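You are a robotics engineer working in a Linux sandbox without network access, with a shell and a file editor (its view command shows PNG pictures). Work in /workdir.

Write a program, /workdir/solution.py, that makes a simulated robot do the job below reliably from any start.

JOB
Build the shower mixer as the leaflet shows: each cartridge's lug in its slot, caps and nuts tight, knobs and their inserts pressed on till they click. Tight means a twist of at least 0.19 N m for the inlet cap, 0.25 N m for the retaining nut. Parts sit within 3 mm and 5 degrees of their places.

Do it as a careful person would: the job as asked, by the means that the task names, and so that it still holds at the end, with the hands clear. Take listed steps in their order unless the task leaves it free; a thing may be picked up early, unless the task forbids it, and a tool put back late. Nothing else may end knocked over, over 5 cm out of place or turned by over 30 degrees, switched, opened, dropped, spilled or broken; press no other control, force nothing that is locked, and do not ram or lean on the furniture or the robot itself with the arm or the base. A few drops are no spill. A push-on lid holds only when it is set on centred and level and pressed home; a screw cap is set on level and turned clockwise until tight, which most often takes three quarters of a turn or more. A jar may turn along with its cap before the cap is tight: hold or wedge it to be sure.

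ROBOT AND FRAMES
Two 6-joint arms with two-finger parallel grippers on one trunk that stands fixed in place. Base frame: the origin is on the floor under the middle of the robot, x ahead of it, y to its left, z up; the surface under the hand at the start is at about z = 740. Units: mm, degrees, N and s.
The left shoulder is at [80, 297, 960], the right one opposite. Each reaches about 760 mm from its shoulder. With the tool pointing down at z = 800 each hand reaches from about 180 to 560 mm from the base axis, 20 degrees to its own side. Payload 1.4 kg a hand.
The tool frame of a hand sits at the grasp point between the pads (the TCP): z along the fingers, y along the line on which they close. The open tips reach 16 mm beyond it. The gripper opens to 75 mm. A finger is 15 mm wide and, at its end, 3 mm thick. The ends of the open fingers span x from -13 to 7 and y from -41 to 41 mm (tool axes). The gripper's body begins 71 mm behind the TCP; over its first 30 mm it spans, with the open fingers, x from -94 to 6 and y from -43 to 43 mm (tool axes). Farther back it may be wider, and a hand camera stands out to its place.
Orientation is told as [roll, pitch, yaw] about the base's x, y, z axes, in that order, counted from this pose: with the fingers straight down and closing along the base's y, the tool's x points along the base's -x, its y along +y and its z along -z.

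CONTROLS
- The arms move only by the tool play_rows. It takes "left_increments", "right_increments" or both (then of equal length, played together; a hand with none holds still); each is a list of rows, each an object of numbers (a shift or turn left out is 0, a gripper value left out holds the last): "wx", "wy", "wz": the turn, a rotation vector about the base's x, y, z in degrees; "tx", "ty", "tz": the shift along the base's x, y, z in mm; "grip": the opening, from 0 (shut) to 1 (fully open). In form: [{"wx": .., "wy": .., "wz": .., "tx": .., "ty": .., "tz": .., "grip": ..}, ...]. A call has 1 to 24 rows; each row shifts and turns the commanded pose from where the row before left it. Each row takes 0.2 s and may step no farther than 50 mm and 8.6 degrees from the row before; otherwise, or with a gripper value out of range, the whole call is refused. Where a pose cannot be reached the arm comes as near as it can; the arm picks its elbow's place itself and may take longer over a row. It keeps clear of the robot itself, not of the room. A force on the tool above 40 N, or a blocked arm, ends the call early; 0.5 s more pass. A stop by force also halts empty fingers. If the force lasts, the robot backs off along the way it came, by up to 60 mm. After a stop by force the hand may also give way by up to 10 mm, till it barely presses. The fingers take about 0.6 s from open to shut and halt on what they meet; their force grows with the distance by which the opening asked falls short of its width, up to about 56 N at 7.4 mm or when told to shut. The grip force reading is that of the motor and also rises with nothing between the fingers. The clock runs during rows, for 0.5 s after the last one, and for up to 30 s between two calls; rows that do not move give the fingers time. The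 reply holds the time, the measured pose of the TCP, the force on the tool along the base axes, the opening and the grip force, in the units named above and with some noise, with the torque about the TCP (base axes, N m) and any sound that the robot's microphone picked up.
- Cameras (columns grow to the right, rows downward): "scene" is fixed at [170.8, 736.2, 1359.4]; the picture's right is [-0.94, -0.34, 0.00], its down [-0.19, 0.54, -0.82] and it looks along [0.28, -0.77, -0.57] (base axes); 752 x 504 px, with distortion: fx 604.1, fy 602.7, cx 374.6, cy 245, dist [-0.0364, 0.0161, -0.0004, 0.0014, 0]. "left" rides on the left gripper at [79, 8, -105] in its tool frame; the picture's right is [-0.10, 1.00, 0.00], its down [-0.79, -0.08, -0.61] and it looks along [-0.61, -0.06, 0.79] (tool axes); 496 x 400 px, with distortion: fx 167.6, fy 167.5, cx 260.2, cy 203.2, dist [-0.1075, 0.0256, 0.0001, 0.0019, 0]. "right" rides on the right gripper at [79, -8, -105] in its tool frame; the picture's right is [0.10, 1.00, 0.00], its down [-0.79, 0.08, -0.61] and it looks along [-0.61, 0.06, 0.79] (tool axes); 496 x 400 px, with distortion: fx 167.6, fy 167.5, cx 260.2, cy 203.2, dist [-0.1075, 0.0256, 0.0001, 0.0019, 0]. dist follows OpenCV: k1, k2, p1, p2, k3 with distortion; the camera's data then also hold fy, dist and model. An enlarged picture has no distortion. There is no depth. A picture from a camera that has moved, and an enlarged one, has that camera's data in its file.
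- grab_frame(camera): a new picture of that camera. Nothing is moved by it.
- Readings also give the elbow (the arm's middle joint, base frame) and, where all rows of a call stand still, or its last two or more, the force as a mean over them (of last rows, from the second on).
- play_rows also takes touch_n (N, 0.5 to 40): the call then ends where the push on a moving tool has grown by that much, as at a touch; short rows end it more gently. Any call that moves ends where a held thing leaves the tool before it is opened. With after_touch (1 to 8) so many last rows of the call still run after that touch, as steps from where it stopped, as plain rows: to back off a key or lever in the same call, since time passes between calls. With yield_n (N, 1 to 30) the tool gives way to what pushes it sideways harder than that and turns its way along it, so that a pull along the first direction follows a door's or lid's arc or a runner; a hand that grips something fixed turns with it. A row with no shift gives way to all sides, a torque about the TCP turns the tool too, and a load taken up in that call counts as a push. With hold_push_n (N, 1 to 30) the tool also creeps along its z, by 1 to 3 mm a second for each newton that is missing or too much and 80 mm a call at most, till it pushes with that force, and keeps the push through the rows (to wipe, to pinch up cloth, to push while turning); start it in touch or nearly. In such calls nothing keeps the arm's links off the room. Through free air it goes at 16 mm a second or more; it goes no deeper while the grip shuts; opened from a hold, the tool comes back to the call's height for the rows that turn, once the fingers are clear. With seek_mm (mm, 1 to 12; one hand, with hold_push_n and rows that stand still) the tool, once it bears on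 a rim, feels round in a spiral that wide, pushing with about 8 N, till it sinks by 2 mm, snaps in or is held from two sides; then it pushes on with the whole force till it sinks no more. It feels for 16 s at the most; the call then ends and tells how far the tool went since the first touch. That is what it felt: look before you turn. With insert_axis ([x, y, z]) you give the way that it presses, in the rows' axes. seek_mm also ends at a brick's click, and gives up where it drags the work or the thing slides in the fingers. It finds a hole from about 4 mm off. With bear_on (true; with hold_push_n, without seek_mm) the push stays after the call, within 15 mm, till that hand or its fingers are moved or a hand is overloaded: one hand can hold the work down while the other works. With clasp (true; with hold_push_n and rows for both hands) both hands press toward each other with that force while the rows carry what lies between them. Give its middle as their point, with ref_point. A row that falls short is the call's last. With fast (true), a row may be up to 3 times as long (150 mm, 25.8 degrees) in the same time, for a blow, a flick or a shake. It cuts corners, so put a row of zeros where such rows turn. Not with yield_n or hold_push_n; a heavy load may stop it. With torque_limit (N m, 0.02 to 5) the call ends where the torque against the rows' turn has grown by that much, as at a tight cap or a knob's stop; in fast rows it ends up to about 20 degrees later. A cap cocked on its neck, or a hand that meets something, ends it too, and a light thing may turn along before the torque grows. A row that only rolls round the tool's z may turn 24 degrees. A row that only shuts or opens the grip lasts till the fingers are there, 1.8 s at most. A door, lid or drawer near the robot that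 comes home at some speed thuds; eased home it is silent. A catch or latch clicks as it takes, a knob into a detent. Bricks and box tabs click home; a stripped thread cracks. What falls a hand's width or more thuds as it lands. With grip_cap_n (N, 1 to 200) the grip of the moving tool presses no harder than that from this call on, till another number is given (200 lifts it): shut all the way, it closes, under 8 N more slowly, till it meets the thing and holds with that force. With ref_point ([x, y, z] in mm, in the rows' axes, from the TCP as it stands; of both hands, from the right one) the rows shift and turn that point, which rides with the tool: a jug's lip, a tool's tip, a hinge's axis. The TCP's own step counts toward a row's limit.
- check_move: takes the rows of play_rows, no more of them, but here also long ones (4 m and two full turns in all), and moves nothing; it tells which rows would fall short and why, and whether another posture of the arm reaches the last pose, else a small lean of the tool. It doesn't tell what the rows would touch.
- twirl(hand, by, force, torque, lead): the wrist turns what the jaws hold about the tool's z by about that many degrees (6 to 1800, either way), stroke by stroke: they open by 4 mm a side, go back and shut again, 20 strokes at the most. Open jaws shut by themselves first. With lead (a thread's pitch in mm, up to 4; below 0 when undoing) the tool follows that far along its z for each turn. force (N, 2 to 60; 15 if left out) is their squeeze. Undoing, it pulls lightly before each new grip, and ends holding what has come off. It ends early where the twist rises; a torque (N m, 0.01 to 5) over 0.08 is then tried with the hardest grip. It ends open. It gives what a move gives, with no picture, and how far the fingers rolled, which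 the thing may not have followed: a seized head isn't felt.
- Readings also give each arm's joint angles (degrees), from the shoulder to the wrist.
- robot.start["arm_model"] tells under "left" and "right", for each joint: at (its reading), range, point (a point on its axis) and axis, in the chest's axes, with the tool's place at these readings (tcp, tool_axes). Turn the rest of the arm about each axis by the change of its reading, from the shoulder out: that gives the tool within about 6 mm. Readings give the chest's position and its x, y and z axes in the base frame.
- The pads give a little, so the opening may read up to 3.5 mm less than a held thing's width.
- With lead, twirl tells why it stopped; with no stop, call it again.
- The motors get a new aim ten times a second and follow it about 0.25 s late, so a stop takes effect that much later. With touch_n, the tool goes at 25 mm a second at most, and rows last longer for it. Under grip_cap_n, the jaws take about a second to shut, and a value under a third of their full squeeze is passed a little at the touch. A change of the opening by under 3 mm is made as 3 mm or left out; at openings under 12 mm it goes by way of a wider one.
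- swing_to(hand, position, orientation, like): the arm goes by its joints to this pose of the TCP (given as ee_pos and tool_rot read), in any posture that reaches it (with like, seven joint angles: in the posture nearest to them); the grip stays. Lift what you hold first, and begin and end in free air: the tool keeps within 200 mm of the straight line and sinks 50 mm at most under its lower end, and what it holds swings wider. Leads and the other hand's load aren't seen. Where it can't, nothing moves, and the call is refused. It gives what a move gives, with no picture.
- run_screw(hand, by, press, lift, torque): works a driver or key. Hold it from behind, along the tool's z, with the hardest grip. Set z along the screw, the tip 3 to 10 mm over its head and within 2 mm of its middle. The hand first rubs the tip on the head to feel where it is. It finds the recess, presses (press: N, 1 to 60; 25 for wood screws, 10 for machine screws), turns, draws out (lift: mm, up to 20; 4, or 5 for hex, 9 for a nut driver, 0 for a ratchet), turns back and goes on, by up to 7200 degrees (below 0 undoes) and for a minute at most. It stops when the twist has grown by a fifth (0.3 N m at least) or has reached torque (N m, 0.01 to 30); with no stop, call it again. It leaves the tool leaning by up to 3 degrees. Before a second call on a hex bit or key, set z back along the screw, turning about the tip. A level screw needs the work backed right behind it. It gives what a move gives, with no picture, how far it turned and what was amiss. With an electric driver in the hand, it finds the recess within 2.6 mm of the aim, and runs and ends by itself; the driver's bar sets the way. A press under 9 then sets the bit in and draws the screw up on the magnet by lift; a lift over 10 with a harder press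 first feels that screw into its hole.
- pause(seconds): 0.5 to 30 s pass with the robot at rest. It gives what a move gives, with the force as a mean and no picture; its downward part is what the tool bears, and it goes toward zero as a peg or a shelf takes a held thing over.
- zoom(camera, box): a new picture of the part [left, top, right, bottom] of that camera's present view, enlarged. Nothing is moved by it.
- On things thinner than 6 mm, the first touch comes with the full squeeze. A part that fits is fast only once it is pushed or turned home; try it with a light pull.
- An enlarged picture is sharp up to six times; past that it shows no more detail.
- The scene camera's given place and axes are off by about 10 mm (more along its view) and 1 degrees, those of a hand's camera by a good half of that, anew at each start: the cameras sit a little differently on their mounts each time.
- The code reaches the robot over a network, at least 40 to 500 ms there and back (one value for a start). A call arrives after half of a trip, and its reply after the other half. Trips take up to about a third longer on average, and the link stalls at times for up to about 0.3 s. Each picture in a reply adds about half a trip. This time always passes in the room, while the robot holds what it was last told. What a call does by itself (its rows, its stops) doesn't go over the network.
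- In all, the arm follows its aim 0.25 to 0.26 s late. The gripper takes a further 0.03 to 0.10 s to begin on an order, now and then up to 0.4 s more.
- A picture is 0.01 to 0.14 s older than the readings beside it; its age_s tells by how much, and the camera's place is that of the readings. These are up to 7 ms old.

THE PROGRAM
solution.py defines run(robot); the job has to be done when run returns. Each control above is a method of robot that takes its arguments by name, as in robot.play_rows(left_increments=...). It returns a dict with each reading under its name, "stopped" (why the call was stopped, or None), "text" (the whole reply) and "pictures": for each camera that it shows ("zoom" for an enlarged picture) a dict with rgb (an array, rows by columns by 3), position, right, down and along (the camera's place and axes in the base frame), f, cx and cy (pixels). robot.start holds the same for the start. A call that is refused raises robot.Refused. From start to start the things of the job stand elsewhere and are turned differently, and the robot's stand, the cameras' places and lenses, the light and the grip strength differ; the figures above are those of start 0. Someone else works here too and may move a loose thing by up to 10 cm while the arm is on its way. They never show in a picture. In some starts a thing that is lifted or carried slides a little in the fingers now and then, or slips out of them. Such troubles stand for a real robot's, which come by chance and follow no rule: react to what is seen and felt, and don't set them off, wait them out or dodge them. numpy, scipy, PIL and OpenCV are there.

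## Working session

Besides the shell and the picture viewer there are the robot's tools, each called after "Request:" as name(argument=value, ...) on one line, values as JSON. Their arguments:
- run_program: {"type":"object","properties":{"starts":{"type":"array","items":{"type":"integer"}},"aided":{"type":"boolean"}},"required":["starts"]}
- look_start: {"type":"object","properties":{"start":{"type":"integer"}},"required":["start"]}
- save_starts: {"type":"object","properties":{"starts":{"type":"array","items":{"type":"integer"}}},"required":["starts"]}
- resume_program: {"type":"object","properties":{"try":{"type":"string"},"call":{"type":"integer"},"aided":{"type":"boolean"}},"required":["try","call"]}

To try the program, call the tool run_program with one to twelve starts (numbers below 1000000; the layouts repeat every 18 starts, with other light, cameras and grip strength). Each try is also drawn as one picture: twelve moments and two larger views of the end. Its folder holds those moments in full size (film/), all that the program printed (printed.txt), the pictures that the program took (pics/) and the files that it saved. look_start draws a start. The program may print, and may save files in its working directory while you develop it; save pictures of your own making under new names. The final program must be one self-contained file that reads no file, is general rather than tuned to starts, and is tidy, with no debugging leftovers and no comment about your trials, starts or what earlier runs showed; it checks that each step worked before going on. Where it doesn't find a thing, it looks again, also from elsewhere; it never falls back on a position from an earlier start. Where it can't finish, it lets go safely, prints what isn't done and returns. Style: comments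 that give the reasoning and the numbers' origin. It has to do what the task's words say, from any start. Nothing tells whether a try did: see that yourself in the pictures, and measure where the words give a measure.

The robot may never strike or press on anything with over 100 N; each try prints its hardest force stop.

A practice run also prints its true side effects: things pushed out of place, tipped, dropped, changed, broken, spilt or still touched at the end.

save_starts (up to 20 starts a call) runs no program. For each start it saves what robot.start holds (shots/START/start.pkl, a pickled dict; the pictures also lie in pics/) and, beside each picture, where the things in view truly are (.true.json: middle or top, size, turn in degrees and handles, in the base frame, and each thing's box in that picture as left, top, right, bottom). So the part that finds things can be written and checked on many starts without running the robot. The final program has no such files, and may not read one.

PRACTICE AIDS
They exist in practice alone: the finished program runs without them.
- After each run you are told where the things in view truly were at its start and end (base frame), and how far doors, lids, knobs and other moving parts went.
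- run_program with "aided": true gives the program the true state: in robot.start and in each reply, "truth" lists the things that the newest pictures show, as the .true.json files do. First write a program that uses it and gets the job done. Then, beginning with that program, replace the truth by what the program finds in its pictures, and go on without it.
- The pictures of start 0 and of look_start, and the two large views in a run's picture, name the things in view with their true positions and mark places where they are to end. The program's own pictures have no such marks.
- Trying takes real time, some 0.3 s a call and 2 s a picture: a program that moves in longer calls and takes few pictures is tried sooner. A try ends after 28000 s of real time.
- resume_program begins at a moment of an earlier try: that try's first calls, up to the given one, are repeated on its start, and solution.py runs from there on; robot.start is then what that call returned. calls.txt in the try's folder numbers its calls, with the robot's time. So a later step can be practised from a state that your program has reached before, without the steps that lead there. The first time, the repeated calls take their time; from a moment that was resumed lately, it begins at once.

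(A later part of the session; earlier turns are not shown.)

```bash
cd /workdir; wc -l src/* dev/*; cat src/01_geometry.py src/02_vision.py
```

```text
  117 src/01_geometry.py
  313 src/02_vision.py
   69 src/03_models.py
  259 src/04_hand.py
   44 src/05_survey.py
    8 dev/base.py
   25 dev/bundle.py
   29 dev/c1.py
    9 dev/dbg.py
   14 dev/e1.py
    9 dev/e2.py
   17 dev/e3.py
   12 dev/e4.py
   35 dev/e5.py
   27 dev/e6.py
   97 dev/edge.py
   35 dev/kin.py
   14 dev/lib.py
   17 dev/m1.py
   24 dev/m2.py
    9 dev/m3.py
    3 dev/mk.sh
   12 dev/mont.py
   50 dev/mot.py
    9 dev/show.sh
  129 dev/x.py
 1386 total
import itertools

import cv2
import numpy as np
from scipy.spatial import ConvexHull
from scipy.spatial.transform import Rotation

# ---------------------------------------------------------------------------------------------
# Geometry. Lengths are in mm, angles in degrees.
# ---------------------------------------------------------------------------------------------

EX, EY, EZ = np.eye(3)
TOOL_DOWN = np.diag([-1.0, 1.0, -1.0])      # the tool's axes at roll = pitch = yaw = 0


def unit(v):
    return v / (np.linalg.norm(v, axis=-1, keepdims=True) + 1e-12)


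def wrap(angle):
    return (angle + 180.0) % 360.0 - 180.0


def rot(vector):
    """The matrix of a rotation vector."""
    return cv2.Rodrigues(np.radians(np.asarray(vector, float)))[0]


def rot_vector(matrix):
    return Rotation.from_matrix(matrix).as_rotvec(degrees=True)


def rot_between(a, b):
    """The shortest rotation that takes the direction a to b."""
    axis = np.cross(a, b)
    return rot(unit(axis) * np.degrees(np.arctan2(np.linalg.norm(axis), a @ b)))


def tool_axes(yaw, lean):
    """The tool heading toward `yaw`, its fingers `lean` ahead of straight down, closing level."""
    return rot(yaw * EZ) @ rot(-lean * EY) @ TOOL_DOWN


class Pose:
    """A rigid placement: a @ b chains two, and calling one maps points."""

    def __init__(self, p=(0, 0, 0), R=None):
        self.p = np.array(p, float)
        self.R = np.eye(3) if R is None else R

    def __matmul__(self, other):
        return Pose(self(other.p), self.R @ other.R)

    def __call__(self, points):
        return np.asarray(points, float) @ self.R.T + self.p

    def inverse(self):
        return Pose(-self.p @ self.R, self.R.T)

    def shifted(self, shift):
        return Pose(self.p + shift, self.R)

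    def moved(self, twist, pivot=None):
        """Turned by twist[3:] about the pivot (its own origin if none), shifted by twist[:3]."""
        pivot = self.p if pivot is None else pivot
        turn = rot(twist[3:])
        return Pose(pivot + turn @ (self.p - pivot) + twist[:3], turn @ self.R)

    def twist_to(self, other):
        return np.r_[other.p - self.p, rot_vector(other.R @ self.R.T)]


# The arm, from robot.start["arm_model"]: the first axis stands at FOOT, the shoulder lies 20 mm
# out from it, then come upper arm, forearm, the link to the wrist's centre, and the hand, whose
# TCP lies 43 mm beside the last axis. The elbow reads 13.76 when it is straight.
FOOT = {"left": np.array([60.0, 300.0, 960.0]), "right": np.array([60.0, -300.0, 960.0])}
SHOULDER, UPPER_ARM, FOREARM, WRIST, HAND, HAND_OFFSET = 20.0, 264.0, 252.3, 73.9, 167.0, 43.0
ELBOW_STRAIGHT = 13.76


def arm_angles(side, pose):
    """The six joint angles that put the tool at a base-frame pose, or stretch it toward there."""
    x, z = pose.R[:, 0], pose.R[:, 2]
    centre = pose.p - HAND * z - HAND_OFFSET * x - FOOT[side]
    azimuth = np.arctan2(centre[1], centre[0])
    out = np.array([np.cos(azimuth), np.sin(azimuth), 0.0])
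    pitch = np.arctan2(z @ out, -z[2])
    r = centre @ out - WRIST * np.sin(pitch) - SHOULDER
    h = centre[2] + WRIST * np.cos(pitch)
    cos_bend = (r * r + h * h - UPPER_ARM ** 2 - FOREARM ** 2) / (2 * UPPER_ARM * FOREARM)
    bend = np.arccos(np.clip(cos_bend, -1, 1))
    upper = np.arctan2(r, h) - np.arctan2(FOREARM * np.sin(bend), UPPER_ARM + FOREARM * np.cos(bend))
    swing = np.arcsin(z[1] * out[0] - z[0] * out[1])
    ahead = np.cos(pitch) * out + np.sin(pitch) * EZ
    spin = np.arctan2(np.cross(ahead, x) @ z, -ahead @ x)
    angles = np.degrees([azimuth, upper, bend, np.pi - pitch - upper - bend, swing, spin])
    return angles + ELBOW_STRAIGHT * np.array([0, 0, 1, -1, 0, 0])


def arm_chain(side, q):
    """A point on each joint's axis, the axes, and the tool's pose, for the joint angles q."""
    heading = rot(q[0] * EZ)
    across = heading[:, 1]
    slope = q[1] + q[2] - ELBOW_STRAIGHT
    shoulder = FOOT[side] + SHOULDER * heading[:, 0]
    elbow = shoulder + UPPER_ARM * rot(q[1] * across)[:, 2]
    wrist = elbow + FOREARM * rot(slope * across)[:, 2]
    R = rot((slope + q[3] + ELBOW_STRAIGHT - 180) * across) @ heading @ TOOL_DOWN
    centre, fifth = wrist + WRIST * R[:, 2], -R[:, 0]
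    R = rot(q[4] * fifth) @ R
    sixth = -R[:, 2]
    R = rot(q[5] * sixth) @ R
    return (np.array([FOOT[side], shoulder, elbow, wrist, centre, centre]),
            np.array([EZ, across, across, across, fifth, sixth]),
            Pose(centre + HAND * R[:, 2] + HAND_OFFSET * R[:, 0], R))


# ---------------------------------------------------------------------------------------------
# Shapes, and laying their edges on a picture.
# ---------------------------------------------------------------------------------------------

class Shape:
    """Cylinders and convex blocks that hide things, and circles and lines that show as edges."""

    def __init__(self):
        self.cylinders = []     # (foot, axis, radius, height, whether its outline is an edge)
        self.blocks = []        # one row (outward normal, offset) for each face
        self.circles = []       # (centre, axis, radius)
        self.lines = []         # (from, to)

    def lathe(self, steps, marks=(), at=(0, 0, 0), axis=EZ, edges=True):
        """Adds a turned piece: steps are (radius, from, to), marks further circles (radius, at)."""
        at = np.array(at, float)
        self.cylinders += [(at + low * axis, axis, r, high - low, edges) for r, low, high in steps]
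        if edges:
            rims = {(r, z) for r, low, high in steps for z in (low, high)}
            self.circles += [(at + z * axis, axis, r) for r, z in sorted(rims) + list(marks)]
        return self

    def block(self, corners):
        self.blocks.append(np.unique(np.round(ConvexHull(corners).equations, 6), axis=0))
        return self

    def box(self, low, high, edges=True):
        corners = np.array(list(itertools.product(*zip(low, high))), float)
        if edges:
            self.lines += [(corners[i], corners[i | bit])
                           for i in range(8) for bit in (1, 2, 4) if not i & bit]
        return self.block(corners)

    def add(self, other, pose=Pose(), edges=True):
        R = pose.R
        self.cylinders += [(pose(c), R @ a, r, h, e and edges) for c, a, r, h, e in other.cylinders]
        for faces in other.blocks:
            normals = faces[:, :3] @ R.T
            self.blocks.append(np.c_[normals, faces[:, 3] - normals @ pose.p])
        if edges:
            self.circles += [(pose(c), R @ a, r) for c, a, r in other.circles]
            self.lines += [(pose(a), pose(b)) for a, b in other.lines]
        return self

    def _spans(self, start, step, grow):
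        """For each solid, grown by `grow`: where the lines start + t * step enter and leave it."""
        for foot, axis, radius, height, _ in self.cylinders:
            offset = start - foot
            z, dz = offset @ axis, step @ axis + 1e-9
            a = (step * step).sum(-1) - dz * dz + 1e-6
            b = (offset * step).sum(-1) - z * dz
            disc = b * b - a * ((offset * offset).sum(-1) - z * z - (radius + grow) ** 2)
            root = np.sqrt(np.maximum(disc, 0))
            t0, t1 = (-grow - z) / dz, (height + grow - z) / dz
            yield (np.maximum((-b - root) / a, np.minimum(t0, t1)),
                   np.minimum((-b + root) / a, np.maximum(t0, t1)))
        for faces in self.blocks:
            rate = step @ faces[:, :3].T + 1e-9
            t = (grow - faces[:, 3] - start @ faces[:, :3].T) / rate
            yield np.where(rate < 0, t, -np.inf).max(-1), np.where(rate > 0, t, np.inf).min(-1)

    def hides(self, points, eye, grow=-0.25):
        """Which points the shape hides from the eye. It shrinks a little to spare its own edges."""
        hidden = np.zeros(len(points), bool)
        for enter, leave in self._spans(points, eye - points, grow):
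            hidden |= np.maximum(enter, 0) < np.minimum(leave, 1)
        return hidden

    def distance(self, points):
        """How far each point lies outside the shape."""
        nearest = np.full(len(points), 1e3)
        for foot, axis, radius, height, _ in self.cylinders:
            offset = points - foot
            z = offset @ axis
            beside = np.sqrt(np.maximum((offset * offset).sum(1) - z * z, 0)) - radius
            beyond = np.maximum(-z, z - height)
            outside = np.hypot(np.maximum(beside, 0), np.maximum(beyond, 0))
            nearest = np.minimum(nearest, outside + np.minimum(np.maximum(beside, beyond), 0))
        for faces in self.blocks:
            nearest = np.minimum(nearest, (points @ faces[:, :3].T + faces[:, 3]).max(1))
        return nearest

    def edges(self, eye, gap):
        """Points about `gap` apart on the edges that the eye sees, and the edges' directions."""
        points, tangents, lines = [], [], list(self.lines)
        for foot, axis, radius, height, outlined in self.cylinders:
            if outlined:
                toward = eye - foot - ((eye - foot) @ axis) * axis
                cos = min(radius / np.linalg.norm(toward), 1.0)
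                beside = np.sqrt(1 - cos * cos) * np.cross(axis, unit(toward))
                for sign in (1, -1):
                    start = foot + radius * (cos * unit(toward) + sign * beside)
                    lines.append((start, start + height * axis))
        for centre, axis, radius in self.circles:
            count = max(16, int(2 * np.pi * radius / gap))
            angle = np.arange(count)[:, None] * 2 * np.pi / count
            u = unit(np.cross(axis, EY if abs(axis[1]) < 0.9 else EX))
            v = np.cross(axis, u)
            points.append(centre + radius * (np.cos(angle) * u + np.sin(angle) * v))
            tangents.append(np.cos(angle) * v - np.sin(angle) * u)
        for start, end in lines:
            count = max(1, int(np.linalg.norm(end - start) / gap))
            points.append(start + (np.arange(count)[:, None] + 0.5) / count * (end - start))
            tangents.append(np.tile(unit(end - start), (count, 1)))
        points, tangents = np.vstack(points), np.vstack(tangents)
        seen = ~self.hides(points, eye)
        return points[seen], tangents[seen]


class Picture:
    """An enlarged picture (so without distortion). The camera's axes: right, down, along."""

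    def __init__(self, data, camera):
        self.rgb = np.asarray(data["rgb"], np.float32)
        self.f, self.centre = data["f"], np.array([data["cx"], data["cy"]])
        self.size = np.array(self.rgb.shape[1::-1])
        self.camera = camera
        self._cache = {}

    def pixels(self, points):
        local = (np.asarray(points, float) - self.camera.p) @ self.camera.R
        return self.centre + self.f * local[..., :2] / np.maximum(local[..., 2:], 1.0)

    def rays(self, pixels):
        flat = (np.asarray(pixels, float) - self.centre) / self.f
        return unit(np.concatenate([flat, np.ones_like(flat[..., :1])], -1) @ self.camera.R.T)

    def shows(self, points, margin=3):
        uv = self.pixels(points)
        ahead = (np.asarray(points, float) - self.camera.p) @ self.camera.R[:, 2] > 20
        return ahead & np.all((uv > margin) & (uv < self.size - 1 - margin), axis=-1)

    def normals(self, points, tangents):
        """Where edge points fall in the picture, and the directions across the edges there."""
        uv = self.pixels(points)
        along = unit(self.pixels(points + 0.1 * tangents) - uv)
        return uv, np.stack([-along[..., 1], along[..., 0]], -1)

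    @staticmethod
    def sample(image, uv):
        grid = np.asarray(uv, np.float32).reshape(-1, uv.shape[-2], 2)
        values = cv2.remap(image, grid, None, cv2.INTER_LINEAR, borderMode=cv2.BORDER_REPLICATE)
        return values.reshape(uv.shape[:-1] + image.shape[2:])

    def colours(self, points):
        return self.sample(self.rgb, self.pixels(points))

    def tints(self):
        """The logs of red over green, of green over blue and of green, at each pixel."""
        if "tints" not in self._cache:
            logs = np.log(cv2.GaussianBlur(self.rgb, (0, 0), 0.8) + 10)
            self._cache["tints"] = np.dstack([-np.diff(logs, axis=2), logs[..., 1]])
        return self._cache["tints"]

    def gradients(self, blur):
        """Colour gradients. Taking the root evens out the grain between light and dark."""
        if blur not in self._cache:
            smooth = cv2.GaussianBlur(np.sqrt(self.rgb + 8), (0, 0), blur)
            self._cache[blur] = [cv2.Sobel(smooth, -1, *d, scale=1 / 8) for d in ((1, 0), (0, 1))]
        return self._cache[blur]

    def nearest_edges(self, uv, normals, spread):
        """How far along each normal the likeliest edge lies, and how sure that is (0 to 1)."""
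        step = max(0.5, spread / 3)
        offsets = np.arange(-9, 10) * step
        along = np.stack([-normals[:, 1], normals[:, 0]], 1)[:, None]
        across = normals[:, None]
        at = uv[:, None] + offsets[:, None] * across
        gx, gy = (sum(self.sample(g, at + k * along) for k in (-1.5, 0, 1.5)) / 3
                  for g in self.gradients(0.8 if spread < 2.5 else 1.5))
        power = np.maximum(np.linalg.norm(gx * across[..., :1] + gy * across[..., 1:], axis=2)
                           - np.linalg.norm(gx * along[..., :1] + gy * along[..., 1:], axis=2), 0)
        before, here, after = power[:, :-2], power[:, 1:-1], power[:, 2:]
        where = offsets[1:-1] + step * np.clip(
            0.5 * (before - after) / np.minimum(before - 2 * here + after, -1e-6), -0.5, 0.5)
        clear = here ** 2 / (here ** 2 + GRAIN ** 2) * np.sqrt(np.minimum(here / (6 * GRAIN), 1))
        weight = clear * ((here >= before) & (here > after)) * np.exp(-0.5 * (where / spread) ** 2)
        total = weight.sum(1)
        return (weight * where).sum(1) / (total + 1e-9), total / (total + 0.25)

    def edge_maps(self):
        """For eight directions: how clearly an edge runs across that direction at each pixel."""
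        if "maps" not in self._cache:
            gx, gy = self.gradients(1.0)
            maps = []
            for angle in np.arange(8) * np.pi / 8:
                c, s = float(np.cos(angle)), float(np.sin(angle))
                power = np.maximum(np.linalg.norm(gx * c + gy * s, axis=2)
                                   - 1.5 * np.linalg.norm(gy * c - gx * s, axis=2), 0)
                maps.append(cv2.GaussianBlur(power / (power + GRAIN), (0, 0), 1.2))
            self._cache["maps"] = np.array(maps)
        return self._cache["maps"]

    def shift_scores(self, uv, normals, reach):
        """How well the edge points lie on edges when all are shifted by up to `reach` pixels."""
        maps = np.pad(self.edge_maps(), ((0, 0), (reach, reach), (reach, reach)))
        bins = np.round(np.arctan2(normals[:, 1], normals[:, 0]) * 8 / np.pi).astype(int) % 8
        scores = np.zeros((2 * reach + 1, 2 * reach + 1), np.float32)
        for b, (x, y) in zip(bins, np.round(uv).astype(int)):
            scores += maps[b, y:y + 2 * reach + 1, x:x + 2 * reach + 1]
        return scores / len(uv)


GRAIN = 0.12    # the gradient that the cameras' grain and the wood's figure reach on their own


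class Fit:
    """Lays a shape's edges on pictures, starting from a pose with a known covariance.

    The covariance is that of a twist about `pivot`. `cover` is a shape, in the pictures' frame,
    behind which edges are ignored. Gives pose, twist, information (the inverse covariance that
    the pictures alone yield), count (of edge points) and support (the share found on an edge).
    """

    def __init__(self, pictures, shape, pose, covariance, pivot, cover=None):
        self.pictures, self.shape, self.start = pictures, shape, pose
        self.pivot, self.cover = pivot, cover or Shape()
        self.covariance, self.prior = covariance, np.linalg.inv(covariance)
        self.twist, self.information = np.zeros(6), np.zeros((6, 6))
        self.support, self.count = 0.0, 0

    @property
    def pose(self):
        return self.start.moved(self.twist, self.pivot)

    def _edges(self, picture, gap):
        """The shape's visible edge points, `gap` pixels apart, in its own frame."""
        pose, eye = self.pose, picture.camera.p
        scale = np.linalg.norm(pose.p - eye) / picture.f
        points, tangents = self.shape.edges(pose.inverse()(eye), gap * scale)
        keep = picture.shows(pose(points))
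        keep[keep] = ~self.cover.hides(pose(points[keep]), eye, 1.0)
        return points[keep], tangents[keep]

    def _slopes(self, picture, points):
        """How the points' pixels change with the twist."""
        arm = points - self.pivot - self.twist[:3]
        moves = [np.tile(e, (len(points), 1)) for e in np.eye(3)]
        moves += [np.radians(np.cross(e, arm)) for e in np.eye(3)]
        uv = picture.pixels(points)
        return np.stack([(picture.pixels(points + 0.01 * m) - uv) / 0.01 for m in moves], -1)

    def search(self, tries=1):
        """Slides the edges over the first picture, for an error too large for refine.

        With several tries it also varies what a slide cannot mend, such as distance and roll.
        """
        picture = self.pictures[0]
        points, tangents = self._edges(picture, 5)
        if len(points) < 10:
            return self
        slopes = self._slopes(picture, self.pose(points))
        slide = slopes.mean(0)
        spread = slide @ self.covariance @ slide.T
        gain = self.covariance @ slide.T @ np.linalg.inv(spread)
        reach = int(np.clip(3 * np.sqrt(np.linalg.eigvalsh(spread)[-1]), 4, 120))
        shifts = np.stack(np.meshgrid(*[np.arange(-reach, reach + 1)] * 2), -1)
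        unlikely = np.einsum("...i,ij,...j", shifts, np.linalg.inv(spread), shifts)
        values, vectors = np.linalg.eigh(self.covariance - gain @ slide @ self.covariance)
        root = vectors * np.sqrt(np.maximum(values, 0))
        modes = root @ np.linalg.svd((slopes - slide).reshape(-1, 6) @ root, False)[2][:2].T
        steps = np.linspace(-2, 2, tries) if tries > 1 else [0]
        best = -np.inf
        for amounts in itertools.product(steps, steps):
            twist = modes @ amounts
            pose = self.start.moved(twist, self.pivot)
            seen = picture.shows(pose(points))
            if seen.sum() < 10:
                continue
            scores = picture.shift_scores(
                *picture.normals(pose(points[seen]), tangents[seen] @ pose.R.T), reach)
            # The penalty only breaks ties: three standard deviations cost about a twentieth.
            scores = scores * seen.mean() - 0.005 * (unlikely + np.dot(amounts, amounts))
            if scores.max() > best:
                best = scores.max()
                self.twist = twist + gain @ shifts.reshape(-1, 2)[scores.argmax()]
        return self

    def refine(self, spreads=(4, 2.5, 1.6, 1.1)):
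        """Pulls each edge point to the nearest edge, within a shrinking spread of pixels."""
        for spread in spreads:
            edges = [self._edges(picture, 3) for picture in self.pictures]
            self.count = sum(len(points) for points, _ in edges)
            if self.count < 10:
                self.support = 0.0
                return self
            for _ in range(4):
                rows, misses, weights, pose = [], [], [], self.pose
                for picture, (points, tangents) in zip(self.pictures, edges):
                    if len(points):
                        uv, normals = picture.normals(pose(points), tangents @ pose.R.T)
                        miss, weight = picture.nearest_edges(uv, normals, spread)
                        slopes = self._slopes(picture, pose(points))
                        rows.append(np.einsum("ni,nij->nj", normals, slopes))
                        misses.append(miss)
                        weights.append(weight)
                rows, miss, weight = map(np.concatenate, (rows, misses, weights))
                # Neighbouring points share their errors (chamfers, highlights), so together
                # they count as no more than 60 measurements of 0.7 pixels each.
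                trust = weight * min(1.0, 60 / (weight.sum() + 1e-9)) / 0.7 ** 2
                self.information = rows.T @ (rows * trust[:, None])
                self.twist = self.twist + np.linalg.solve(
                    self.information + self.prior,
                    rows.T @ (trust * miss) - self.prior @ self.twist)
            self.support = weight.mean()
        return self


def spread_of(shift, turn):
    """The covariance of a twist with these standard deviations along and about x, y and z."""
    return np.diag(np.r_[np.broadcast_to(shift, 3), np.broadcast_to(turn, 3)].astype(float) ** 2)
```

```bash
cd /workdir; cat src/03_models.py src/04_hand.py
```

```text
# ---------------------------------------------------------------------------------------------
# The mixer, its parts and the gripper, as measured in the cameras' pictures.
#
# All work is planned in the frame of the mixer's body: the origin is on the table under its
# middle, x points away from the robot, y toward the hot (red) side and z up.
# ---------------------------------------------------------------------------------------------

INLET_Y, INLET_TOP = 94.7, 55.9
SEAT_Y, SEAT_TOP = 37.3, 64.2
PIPE_CAP = np.array([-41.3, INLET_Y, 34.4])     # the red one; the blue one is its mirror image


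def body_shape():
    body = Shape().box((-46.2, -136.8, 0), (49.7, 136.8, 15.6))
    body.box((-15, -110, 15.6), (15, 110, 22), edges=False)
    body.lathe([(10.05, -INLET_Y, INLET_Y)], at=(0, 0, 34.5), axis=EY)
    for side in (1, -1):
        body.lathe([(13.5, 22, 50), (10.9, 50, INLET_TOP)], [(8.7, INLET_TOP)],
                   at=(0, side * INLET_Y, 0))
        body.lathe([(24.5, 26.6, 48.5), (19.0, 48.5, 56.5), (15.75, 56.5, SEAT_TOP)],
                   [(13.8, SEAT_TOP)], at=(0, side * SEAT_Y, 0))
        pipe = (0, side * INLET_Y, PIPE_CAP[2])
        body.lathe([(8.35, -46.2, -36.4)], at=pipe, axis=EX)
        body.lathe([(8, -36.4, -24), (12, -24, 0)], at=pipe, axis=EX, edges=False)
    return body


class Kind:
    """A turned part: steps (radius, from, to) up its axis, and further circles that show."""

    def __init__(self, name, steps, marks=()):
        self.name, self.steps = name, steps
        self.shape = Shape().lathe(steps, marks)
        self.radius, self.height = max(step[0] for step in steps), steps[-1][2]


VALVE = Kind("check valve", [(8, 0, 15)], [(5.5, 15), (8, 3.7), (8, 5.3)])
FILTER = Kind("inlet filter", [(7.9, 0, 12.9), (6.6, 12.9, 14)])
CAP = Kind("inlet cap", [(14.8, 0, 19.4)], [(14.8, 6.8)])
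THERMOSTAT = Kind("thermostatic cartridge", [(13, 0, 37.5), (7.8, 37.5, 42), (4.9, 42, 80)],
                  [(13, 3.1), (13, 5), (13, 24), (13, 26)])
DIVERTER = Kind("diverter cartridge", [(13, 0, 26), (7.6, 26, 30.5), (4.9, 30.5, 68)],
                [(13, 4), (13, 5.7), (13, 13), (13, 14.7)])
NUT = Kind("retaining nut", [(19.2, 0, 12.7)], [(8.6, 12.7), (19.2, 6.7)])
RING = Kind("temperature stop ring", [(11.7, 0, 10.9)], [(6, 10.9)])
SLEEVE = Kind("trim sleeve", [(24.5, 0, 25.8), (22.5, 25.8, 41.7)], [(20, 41.7)])
HEAT_KNOB = Kind("temperature knob", [(20.8, 0, 31.6)], [(10.4, 31.6), (20.8, 14.6), (20.8, 24.8)])
FLOW_KNOB = Kind("flow knob", [(20.8, 0, 26)], [(10.4, 26)])
INSERT_STEPS = [(8.5, 0, 7), (13, 7, 13.3), (10.4, 13.3, 15.8)]
RED_INSERT = Kind("red knob insert", INSERT_STEPS)
BLUE_INSERT = Kind("blue knob insert", INSERT_STEPS)

# A finger, in the tool's frame but with y counted outward from its pad. The first six corners
# make the outline that its camera sees.
FINGER = np.array([(6.85, 20.6, -42.7), (7, 7.5, -11.3), (7, 2.7, 16), (7, -0.1, 16),
                   (-6.7, -0.1, 16), (-45.6, 1.7, -30), (-6.7, 2.7, 16), (7, 0, -71),
                   (7, 31, -60), (-80, 0, -71), (-80, 12, -71)])


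def gripper_shape(width):
    """The gripper, opened to `width`, in the tool's frame."""
    gripper = Shape().box((-94, -60, -200), (12, 60, -62), edges=False)
    for side in (1, -1):
        corners = (FINGER + EY * width / 2) * (1, side, 1)
        gripper.block(corners[1:8]).block(corners[[0, 1, 5, 7, 8, 9, 10]])
        gripper.lines += list(zip(corners[:5], corners[1:6]))
    return gripper


# ---------------------------------------------------------------------------------------------
# A hand: what its readings truly mean, and how to get it somewhere.
# ---------------------------------------------------------------------------------------------

FULL_WIDTH = 75.0
ROW_SHIFT, ROW_TURN, CALL_ROWS = 45.0, 8.0, 24      # a little inside play_rows' limits
ROW_KEYS = ("tx", "ty", "tz", "wx", "wy", "wz")
# How far each joint trails its command through friction, in degrees.
JOINT_LAG = np.array([0.24, 0.85, 0.5, 0.4, 0.45, 0.36])
# A rocking that overcomes that friction in all joints while the fingertips move little.
ROCKING = np.array([0.5, 1.3, -1.0, -0.8, 0.8, 0.8])
# The play in the joints, in degrees, and over how much joint travel it changes.
SLACK, SLACK_MEMORY = np.array([0.15, 0.2, 0.2, 0.3, 0.35, 0.35]), 15.0


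class Trouble(Exception):
    """A step did not go as it should."""


def camera_of(picture):
    axes = np.array([picture["right"], picture["down"], picture["along"]]).T
    return Pose(picture["position"], Rotation.from_matrix(axes).as_matrix())


def corners_of(low, high):
    return np.array(list(itertools.product(*zip(low, high))), float)


class Hand:
    """One arm with its gripper and camera.

    The readings are off by centimetres and degrees, so a Kalman filter learns their errors from
    every look at something known: an offset, a sag under gravity and a slack for each joint,
    and where the robot stands in the body's frame. `tool` and all goals are in that frame.
    """

    def __init__(self, robot, side):
        self.robot, self.side = robot, side
        self.outward = 1 if side == "left" else -1
        self.lens = robot.start["pictures"][side]
        self._read(robot.start)
        self.command, self.in_step = self.reading, False
        self.given_mount = self.mount = self.reading.inverse() @ camera_of(self.lens)
        ranges = np.array(robot.start["arm_model"][side]["range"])[[0, 1, 3, 4, 5, 6]]
        self.limits = ranges - 90.0 * (np.arange(6) == 4)[:, None]
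        self.stand = Pose((0, 0, -740))     # the base frame in the body's frame
        self.errors = np.zeros(24)
        self.slack_at = self.angles
        self.doubt = self._first_doubt()

    def _first_doubt(self):
        """The joints may be off by degrees, but together leave the fingertips within millimetres."""
        information = np.diag(1 / np.r_[[3.0] * 6, [0.6] * 6, SLACK, 25, 25, 3, 0.4, 0.4, 4] ** 2)
        for p, yaw, lean in (((350, 300, 950), 0, 0), ((550, 100, 800), -30, 30)):
            pose = Pose(p * np.array([1, self.outward, 1]), tool_axes(self.outward * yaw, lean))
            q = arm_angles(self.side, pose)
            slopes = np.array([self.true_tool(q, e / 100).p - self.true_tool(q).p
                               for e in np.eye(24)[:12]]) * 100
            information[:12, :12] += slopes @ slopes.T / 7.0 ** 2
        return np.linalg.inv(information)

    def _read(self, reply):
        side = self.side
        turn = Rotation.from_euler("xyz", reply[side + "_tool_rot"], degrees=True).as_matrix()
        self.reading = Pose(reply[side + "_ee_pos"], turn @ TOOL_DOWN)
        self.width = reply[side + "_width"]
        self.force = np.array(reply[side + "_wrist_force"])
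        self.torque = np.array(reply[side + "_torque"])

    @property
    def angles(self):
        return arm_angles(self.side, self.reading)

    # From readings to the truth and back.

    def _slack_kept(self, q):
        return np.exp(-np.abs(q - self.slack_at).max() / SLACK_MEMORY)

    def true_tool(self, q, errors=None):
        offset, sag, slack, stand = (self.errors if errors is None else errors).reshape(4, 6)
        points, axes, tool = arm_chain(self.side, q)
        # Rough weights in N (upper arm, forearm, wrist, hand) and how many joints carry each.
        loads = [((points[1] + points[2]) / 2, 10, 2), ((points[2] + points[3]) / 2, 10, 3),
                 (points[3], 4, 4), (points[4], 4, 5), (points[4] + 70 * tool.R[:, 2], 7, 6)]
        torque = np.zeros(6)
        for centre, weight, joints in loads:
            arm, axis = (centre - points[:joints]) / 1000, axes[:joints]
            torque[:joints] += weight * (arm[:, 0] * axis[:, 1] - arm[:, 1] * axis[:, 0])
        tool = arm_chain(self.side, q + offset + sag * torque + slack * self._slack_kept(q))[2]
        return (self.stand @ tool).moved(stand, np.zeros(3))

    @property
    def tool(self):
        return self.true_tool(self.angles)

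    def angles_for(self, goal):
        """The joint readings at which the tool truly is at the goal."""
        to_base = self.stand.inverse()
        reading = wanted = to_base @ goal
        for _ in range(3):
            q = arm_angles(self.side, reading)
            reading = arm_chain(self.side, q)[2] @ (to_base @ self.true_tool(q)).inverse() @ wanted
        return arm_angles(self.side, reading)

    def reaches(self, q, bend=18.0):
        """Whether the joints have room to rock there. A straighter elbow is hard to steer."""
        return (q[2] > ELBOW_STRAIGHT + bend
                and np.all((q > self.limits[:, 0] + 5) & (q < self.limits[:, 1] - 5)))

    def within_reach(self, pose):
        """The pose, drawn toward the arm's foot as far as is needed to reach it."""
        inward = unit((self.stand(FOOT[self.side]) - pose.p) * (1, 1, 0))
        while self.angles_for(pose)[2] < ELBOW_STRAIGHT + 25:
            pose = pose.shifted(10 * inward)
        return pose

    # Looking.

    def _zoom(self, local):
        """An enlarged picture that just holds these points, given in the camera's frame."""
        lens = self.lens
        flat = local[:, :2] / np.maximum(local[:, 2], 0.5 * np.abs(local[:, :2]).max(1))[:, None]
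        r2 = (flat * flat).sum(1, keepdims=True)
        uv = lens["f"] * flat * (1 + lens["dist"][0] * r2 + lens["dist"][1] * r2 * r2)
        uv += (lens["cx"], lens["cy"])
        size = np.array(lens["rgb"].shape[1::-1])
        half = size / 2 * np.clip((np.ptp(uv, axis=0) / size).max(), 1 / 6, 1)
        middle = np.clip((uv.min(0) + uv.max(0)) / 2, half, size - half)
        box = [int(round(v)) for v in np.r_[middle - half, middle + half]]
        data = self.robot.zoom(camera=self.side, box=box)["pictures"]["zoom"]
        self.reading = camera_of(data) @ self.given_mount.inverse()
        return Picture(data, self.tool @ self.mount)

    def look(self, points):
        """A picture of these points, with its camera placed in the body's frame."""
        return self._zoom((self.tool @ self.mount).inverse()(points))

    def cover(self):
        """What the gripper hides from its own camera."""
        return Shape().add(gripper_shape(self.width), self.tool, edges=False)

    def find_camera(self):
        """Finds how the camera sits on the gripper, from the outline of the fingers."""
        covariance = spread_of(7, 0.7)
        for width, reach in ((FULL_WIDTH, 62), (24.0, 34)):
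            self.open(width)
            tips = corners_of((-10, -reach, -5), (20, reach, 30))
            picture = self._zoom(self.mount.inverse()(tips))
            picture.camera = self.mount
            fit = Fit([picture], gripper_shape(self.width), Pose(), covariance, self.mount.p)
            fit.search(5 if width == FULL_WIDTH else 1).refine((8, 5, 3, 2, 1.2))
            self.mount = fit.pose.inverse() @ self.mount
            covariance = np.linalg.inv(fit.prior + fit.information) + spread_of(0.3, 0.1)
        return fit.support

    def sight(self, picture, shape, pose, pivot, own=0.0, tries=1, cover=None):
        """Fits a shape to a picture taken from where the hand is.

        `own` is the covariance of the shape's pose about the pivot; the camera's is added to it.
        """
        q = self.angles
        kept = np.ones(24)
        kept[12:18] = self._slack_kept(q)
        self.errors, self.doubt = self.errors * kept, self.doubt * np.outer(kept, kept)
        self.doubt[12:18, 12:18] += np.diag(SLACK ** 2 * (1 - kept[12:18] ** 2))
        self.slack_at = q
        # An error of the hand shows as the opposite twist of what it sees.
        tool, at = self.true_tool(q), Pose(pivot)
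        slopes = 100 * np.array([at.twist_to(tool @ self.true_tool(q, self.errors + e / 100).inverse() @ at)
                                 for e in np.eye(24)]).T
        # Blur and highlights make a shape look turned, the more so from afar.
        distance = np.linalg.norm(at.p - picture.camera.p)
        covariance = slopes @ self.doubt @ slopes.T + own + spread_of(distance / 700, distance / 600)
        fit = Fit([picture], shape, pose, covariance, at.p, self.cover().add(cover or Shape()))
        fit.gain = self.doubt @ slopes.T @ fit.prior
        return fit.search(tries).refine((7, 4, 2.5, 1.6, 1.1) if tries > 1 else (4, 2.5, 1.6, 1.1))

    def learn(self, fit):
        """Takes over the share of a fit's twist that is the hand's error. Gives the shape's pose."""
        before = self.tool
        left = np.linalg.inv(fit.prior + fit.information)
        self.errors = self.errors + fit.gain @ fit.twist
        self.doubt = self.doubt - fit.gain @ (fit.covariance - left) @ fit.gain.T
        change = self.tool @ before.inverse()
        for picture in fit.pictures:
            picture.camera = change @ picture.camera
        return change @ fit.pose

    # Moving.

    def play(self, commands=(), rest=0, **options):
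        """Plays commanded base-frame poses, then rows that stand still. Gives why it stopped."""
        rows = []
        for command in commands:
            twist = self.command.twist_to(command)
            count = int(max(np.linalg.norm(twist[:3]) / ROW_SHIFT,
                            np.linalg.norm(twist[3:]) / ROW_TURN)) + 1
            rows += [dict(zip(ROW_KEYS, map(float, twist / count)))] * count
            self.command = command
        return self.play_rows(rows + [{}] * rest, **options)

    def play_rows(self, rows, **options):
        for first in range(0, len(rows), CALL_ROWS):
            self.reply = self.robot.play_rows(
                **{self.side + "_increments": rows[first:first + CALL_ROWS]}, **options)
            self._read(self.reply)
            if self.reply["stopped"]:
                self.command, self.in_step = self.reading, False
                return self.reply["stopped"]
        return None

    def play_angles(self, path, rest=0, **options):
        return self.play([arm_chain(self.side, q)[2] for q in path], rest, **options)

    def open(self, width, **options):
        self.play_rows([{"grip": float(np.clip(width / FULL_WIDTH, 0, 1))}], **options)

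    def route(self, goals):
        """Joint angles on a way through the goals that sweeps round the arm's foot."""
        foot = self.stand(FOOT[self.side])
        path, here = [], self.tool
        for goal in goals:
            a, b = here.p - foot, goal.p - foot
            sweep = wrap(np.degrees(np.arctan2(b[1], b[0]) - np.arctan2(a[1], a[0])))
            twist = here.twist_to(goal.moved(np.r_[0, 0, 0, 0, 0, -sweep], foot))
            whole = here.twist_to(goal)
            count = int(max(np.linalg.norm(whole[:3]) / 38, np.linalg.norm(whole[3:]) / 7)) + 1
            for share in np.arange(1, count + 1) / count:
                pose = here.moved(share * twist).moved(np.r_[0, 0, 0, 0, 0, share * sweep], foot)
                path.append(self.angles_for(pose))
            here = goal
        return path

    def go(self, *goals, settle=False):
        """Moves through free air. To settle, it ends with a fading rocking of the joints, which
        leaves each in the middle of its friction, and so where it is told."""
        path = self.route(goals)
        if settle:
            path += [path[-1] + ROCKING * size * (-1) ** k
                     for k, size in enumerate(np.linspace(2, 0.2, 10))] + [path[-1]]
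        stopped = self.play_angles(path, rest=1)
        if stopped:
            raise Trouble(f"the {self.side} arm was stopped on its way")
        if settle:
            # The command is not told, but now lies about a millimetre from the reading.
            self.command = self.command.moved(
                self.command.twist_to(self.reading) * (0.4 if self.in_step else 1))
            self.in_step = True

    def slide(self, goal, step=4.0, **options):
        """Moves straight, each joint's command running ahead by its lag. Gives why it stopped."""
        here, start = self.tool, self.angles
        twist = here.twist_to(goal)
        count = int(max(np.linalg.norm(twist[:3]) / step, np.linalg.norm(twist[3:]) / 7)) + 1
        path = np.array([self.angles_for(here.moved(twist * k / count)) for k in range(1, count + 1)])
        ways = np.diff(np.vstack([start, path]), axis=0) * count
        return self.play_angles(path + JOINT_LAG * np.clip(ways / 0.2, -1, 1), **options)
```

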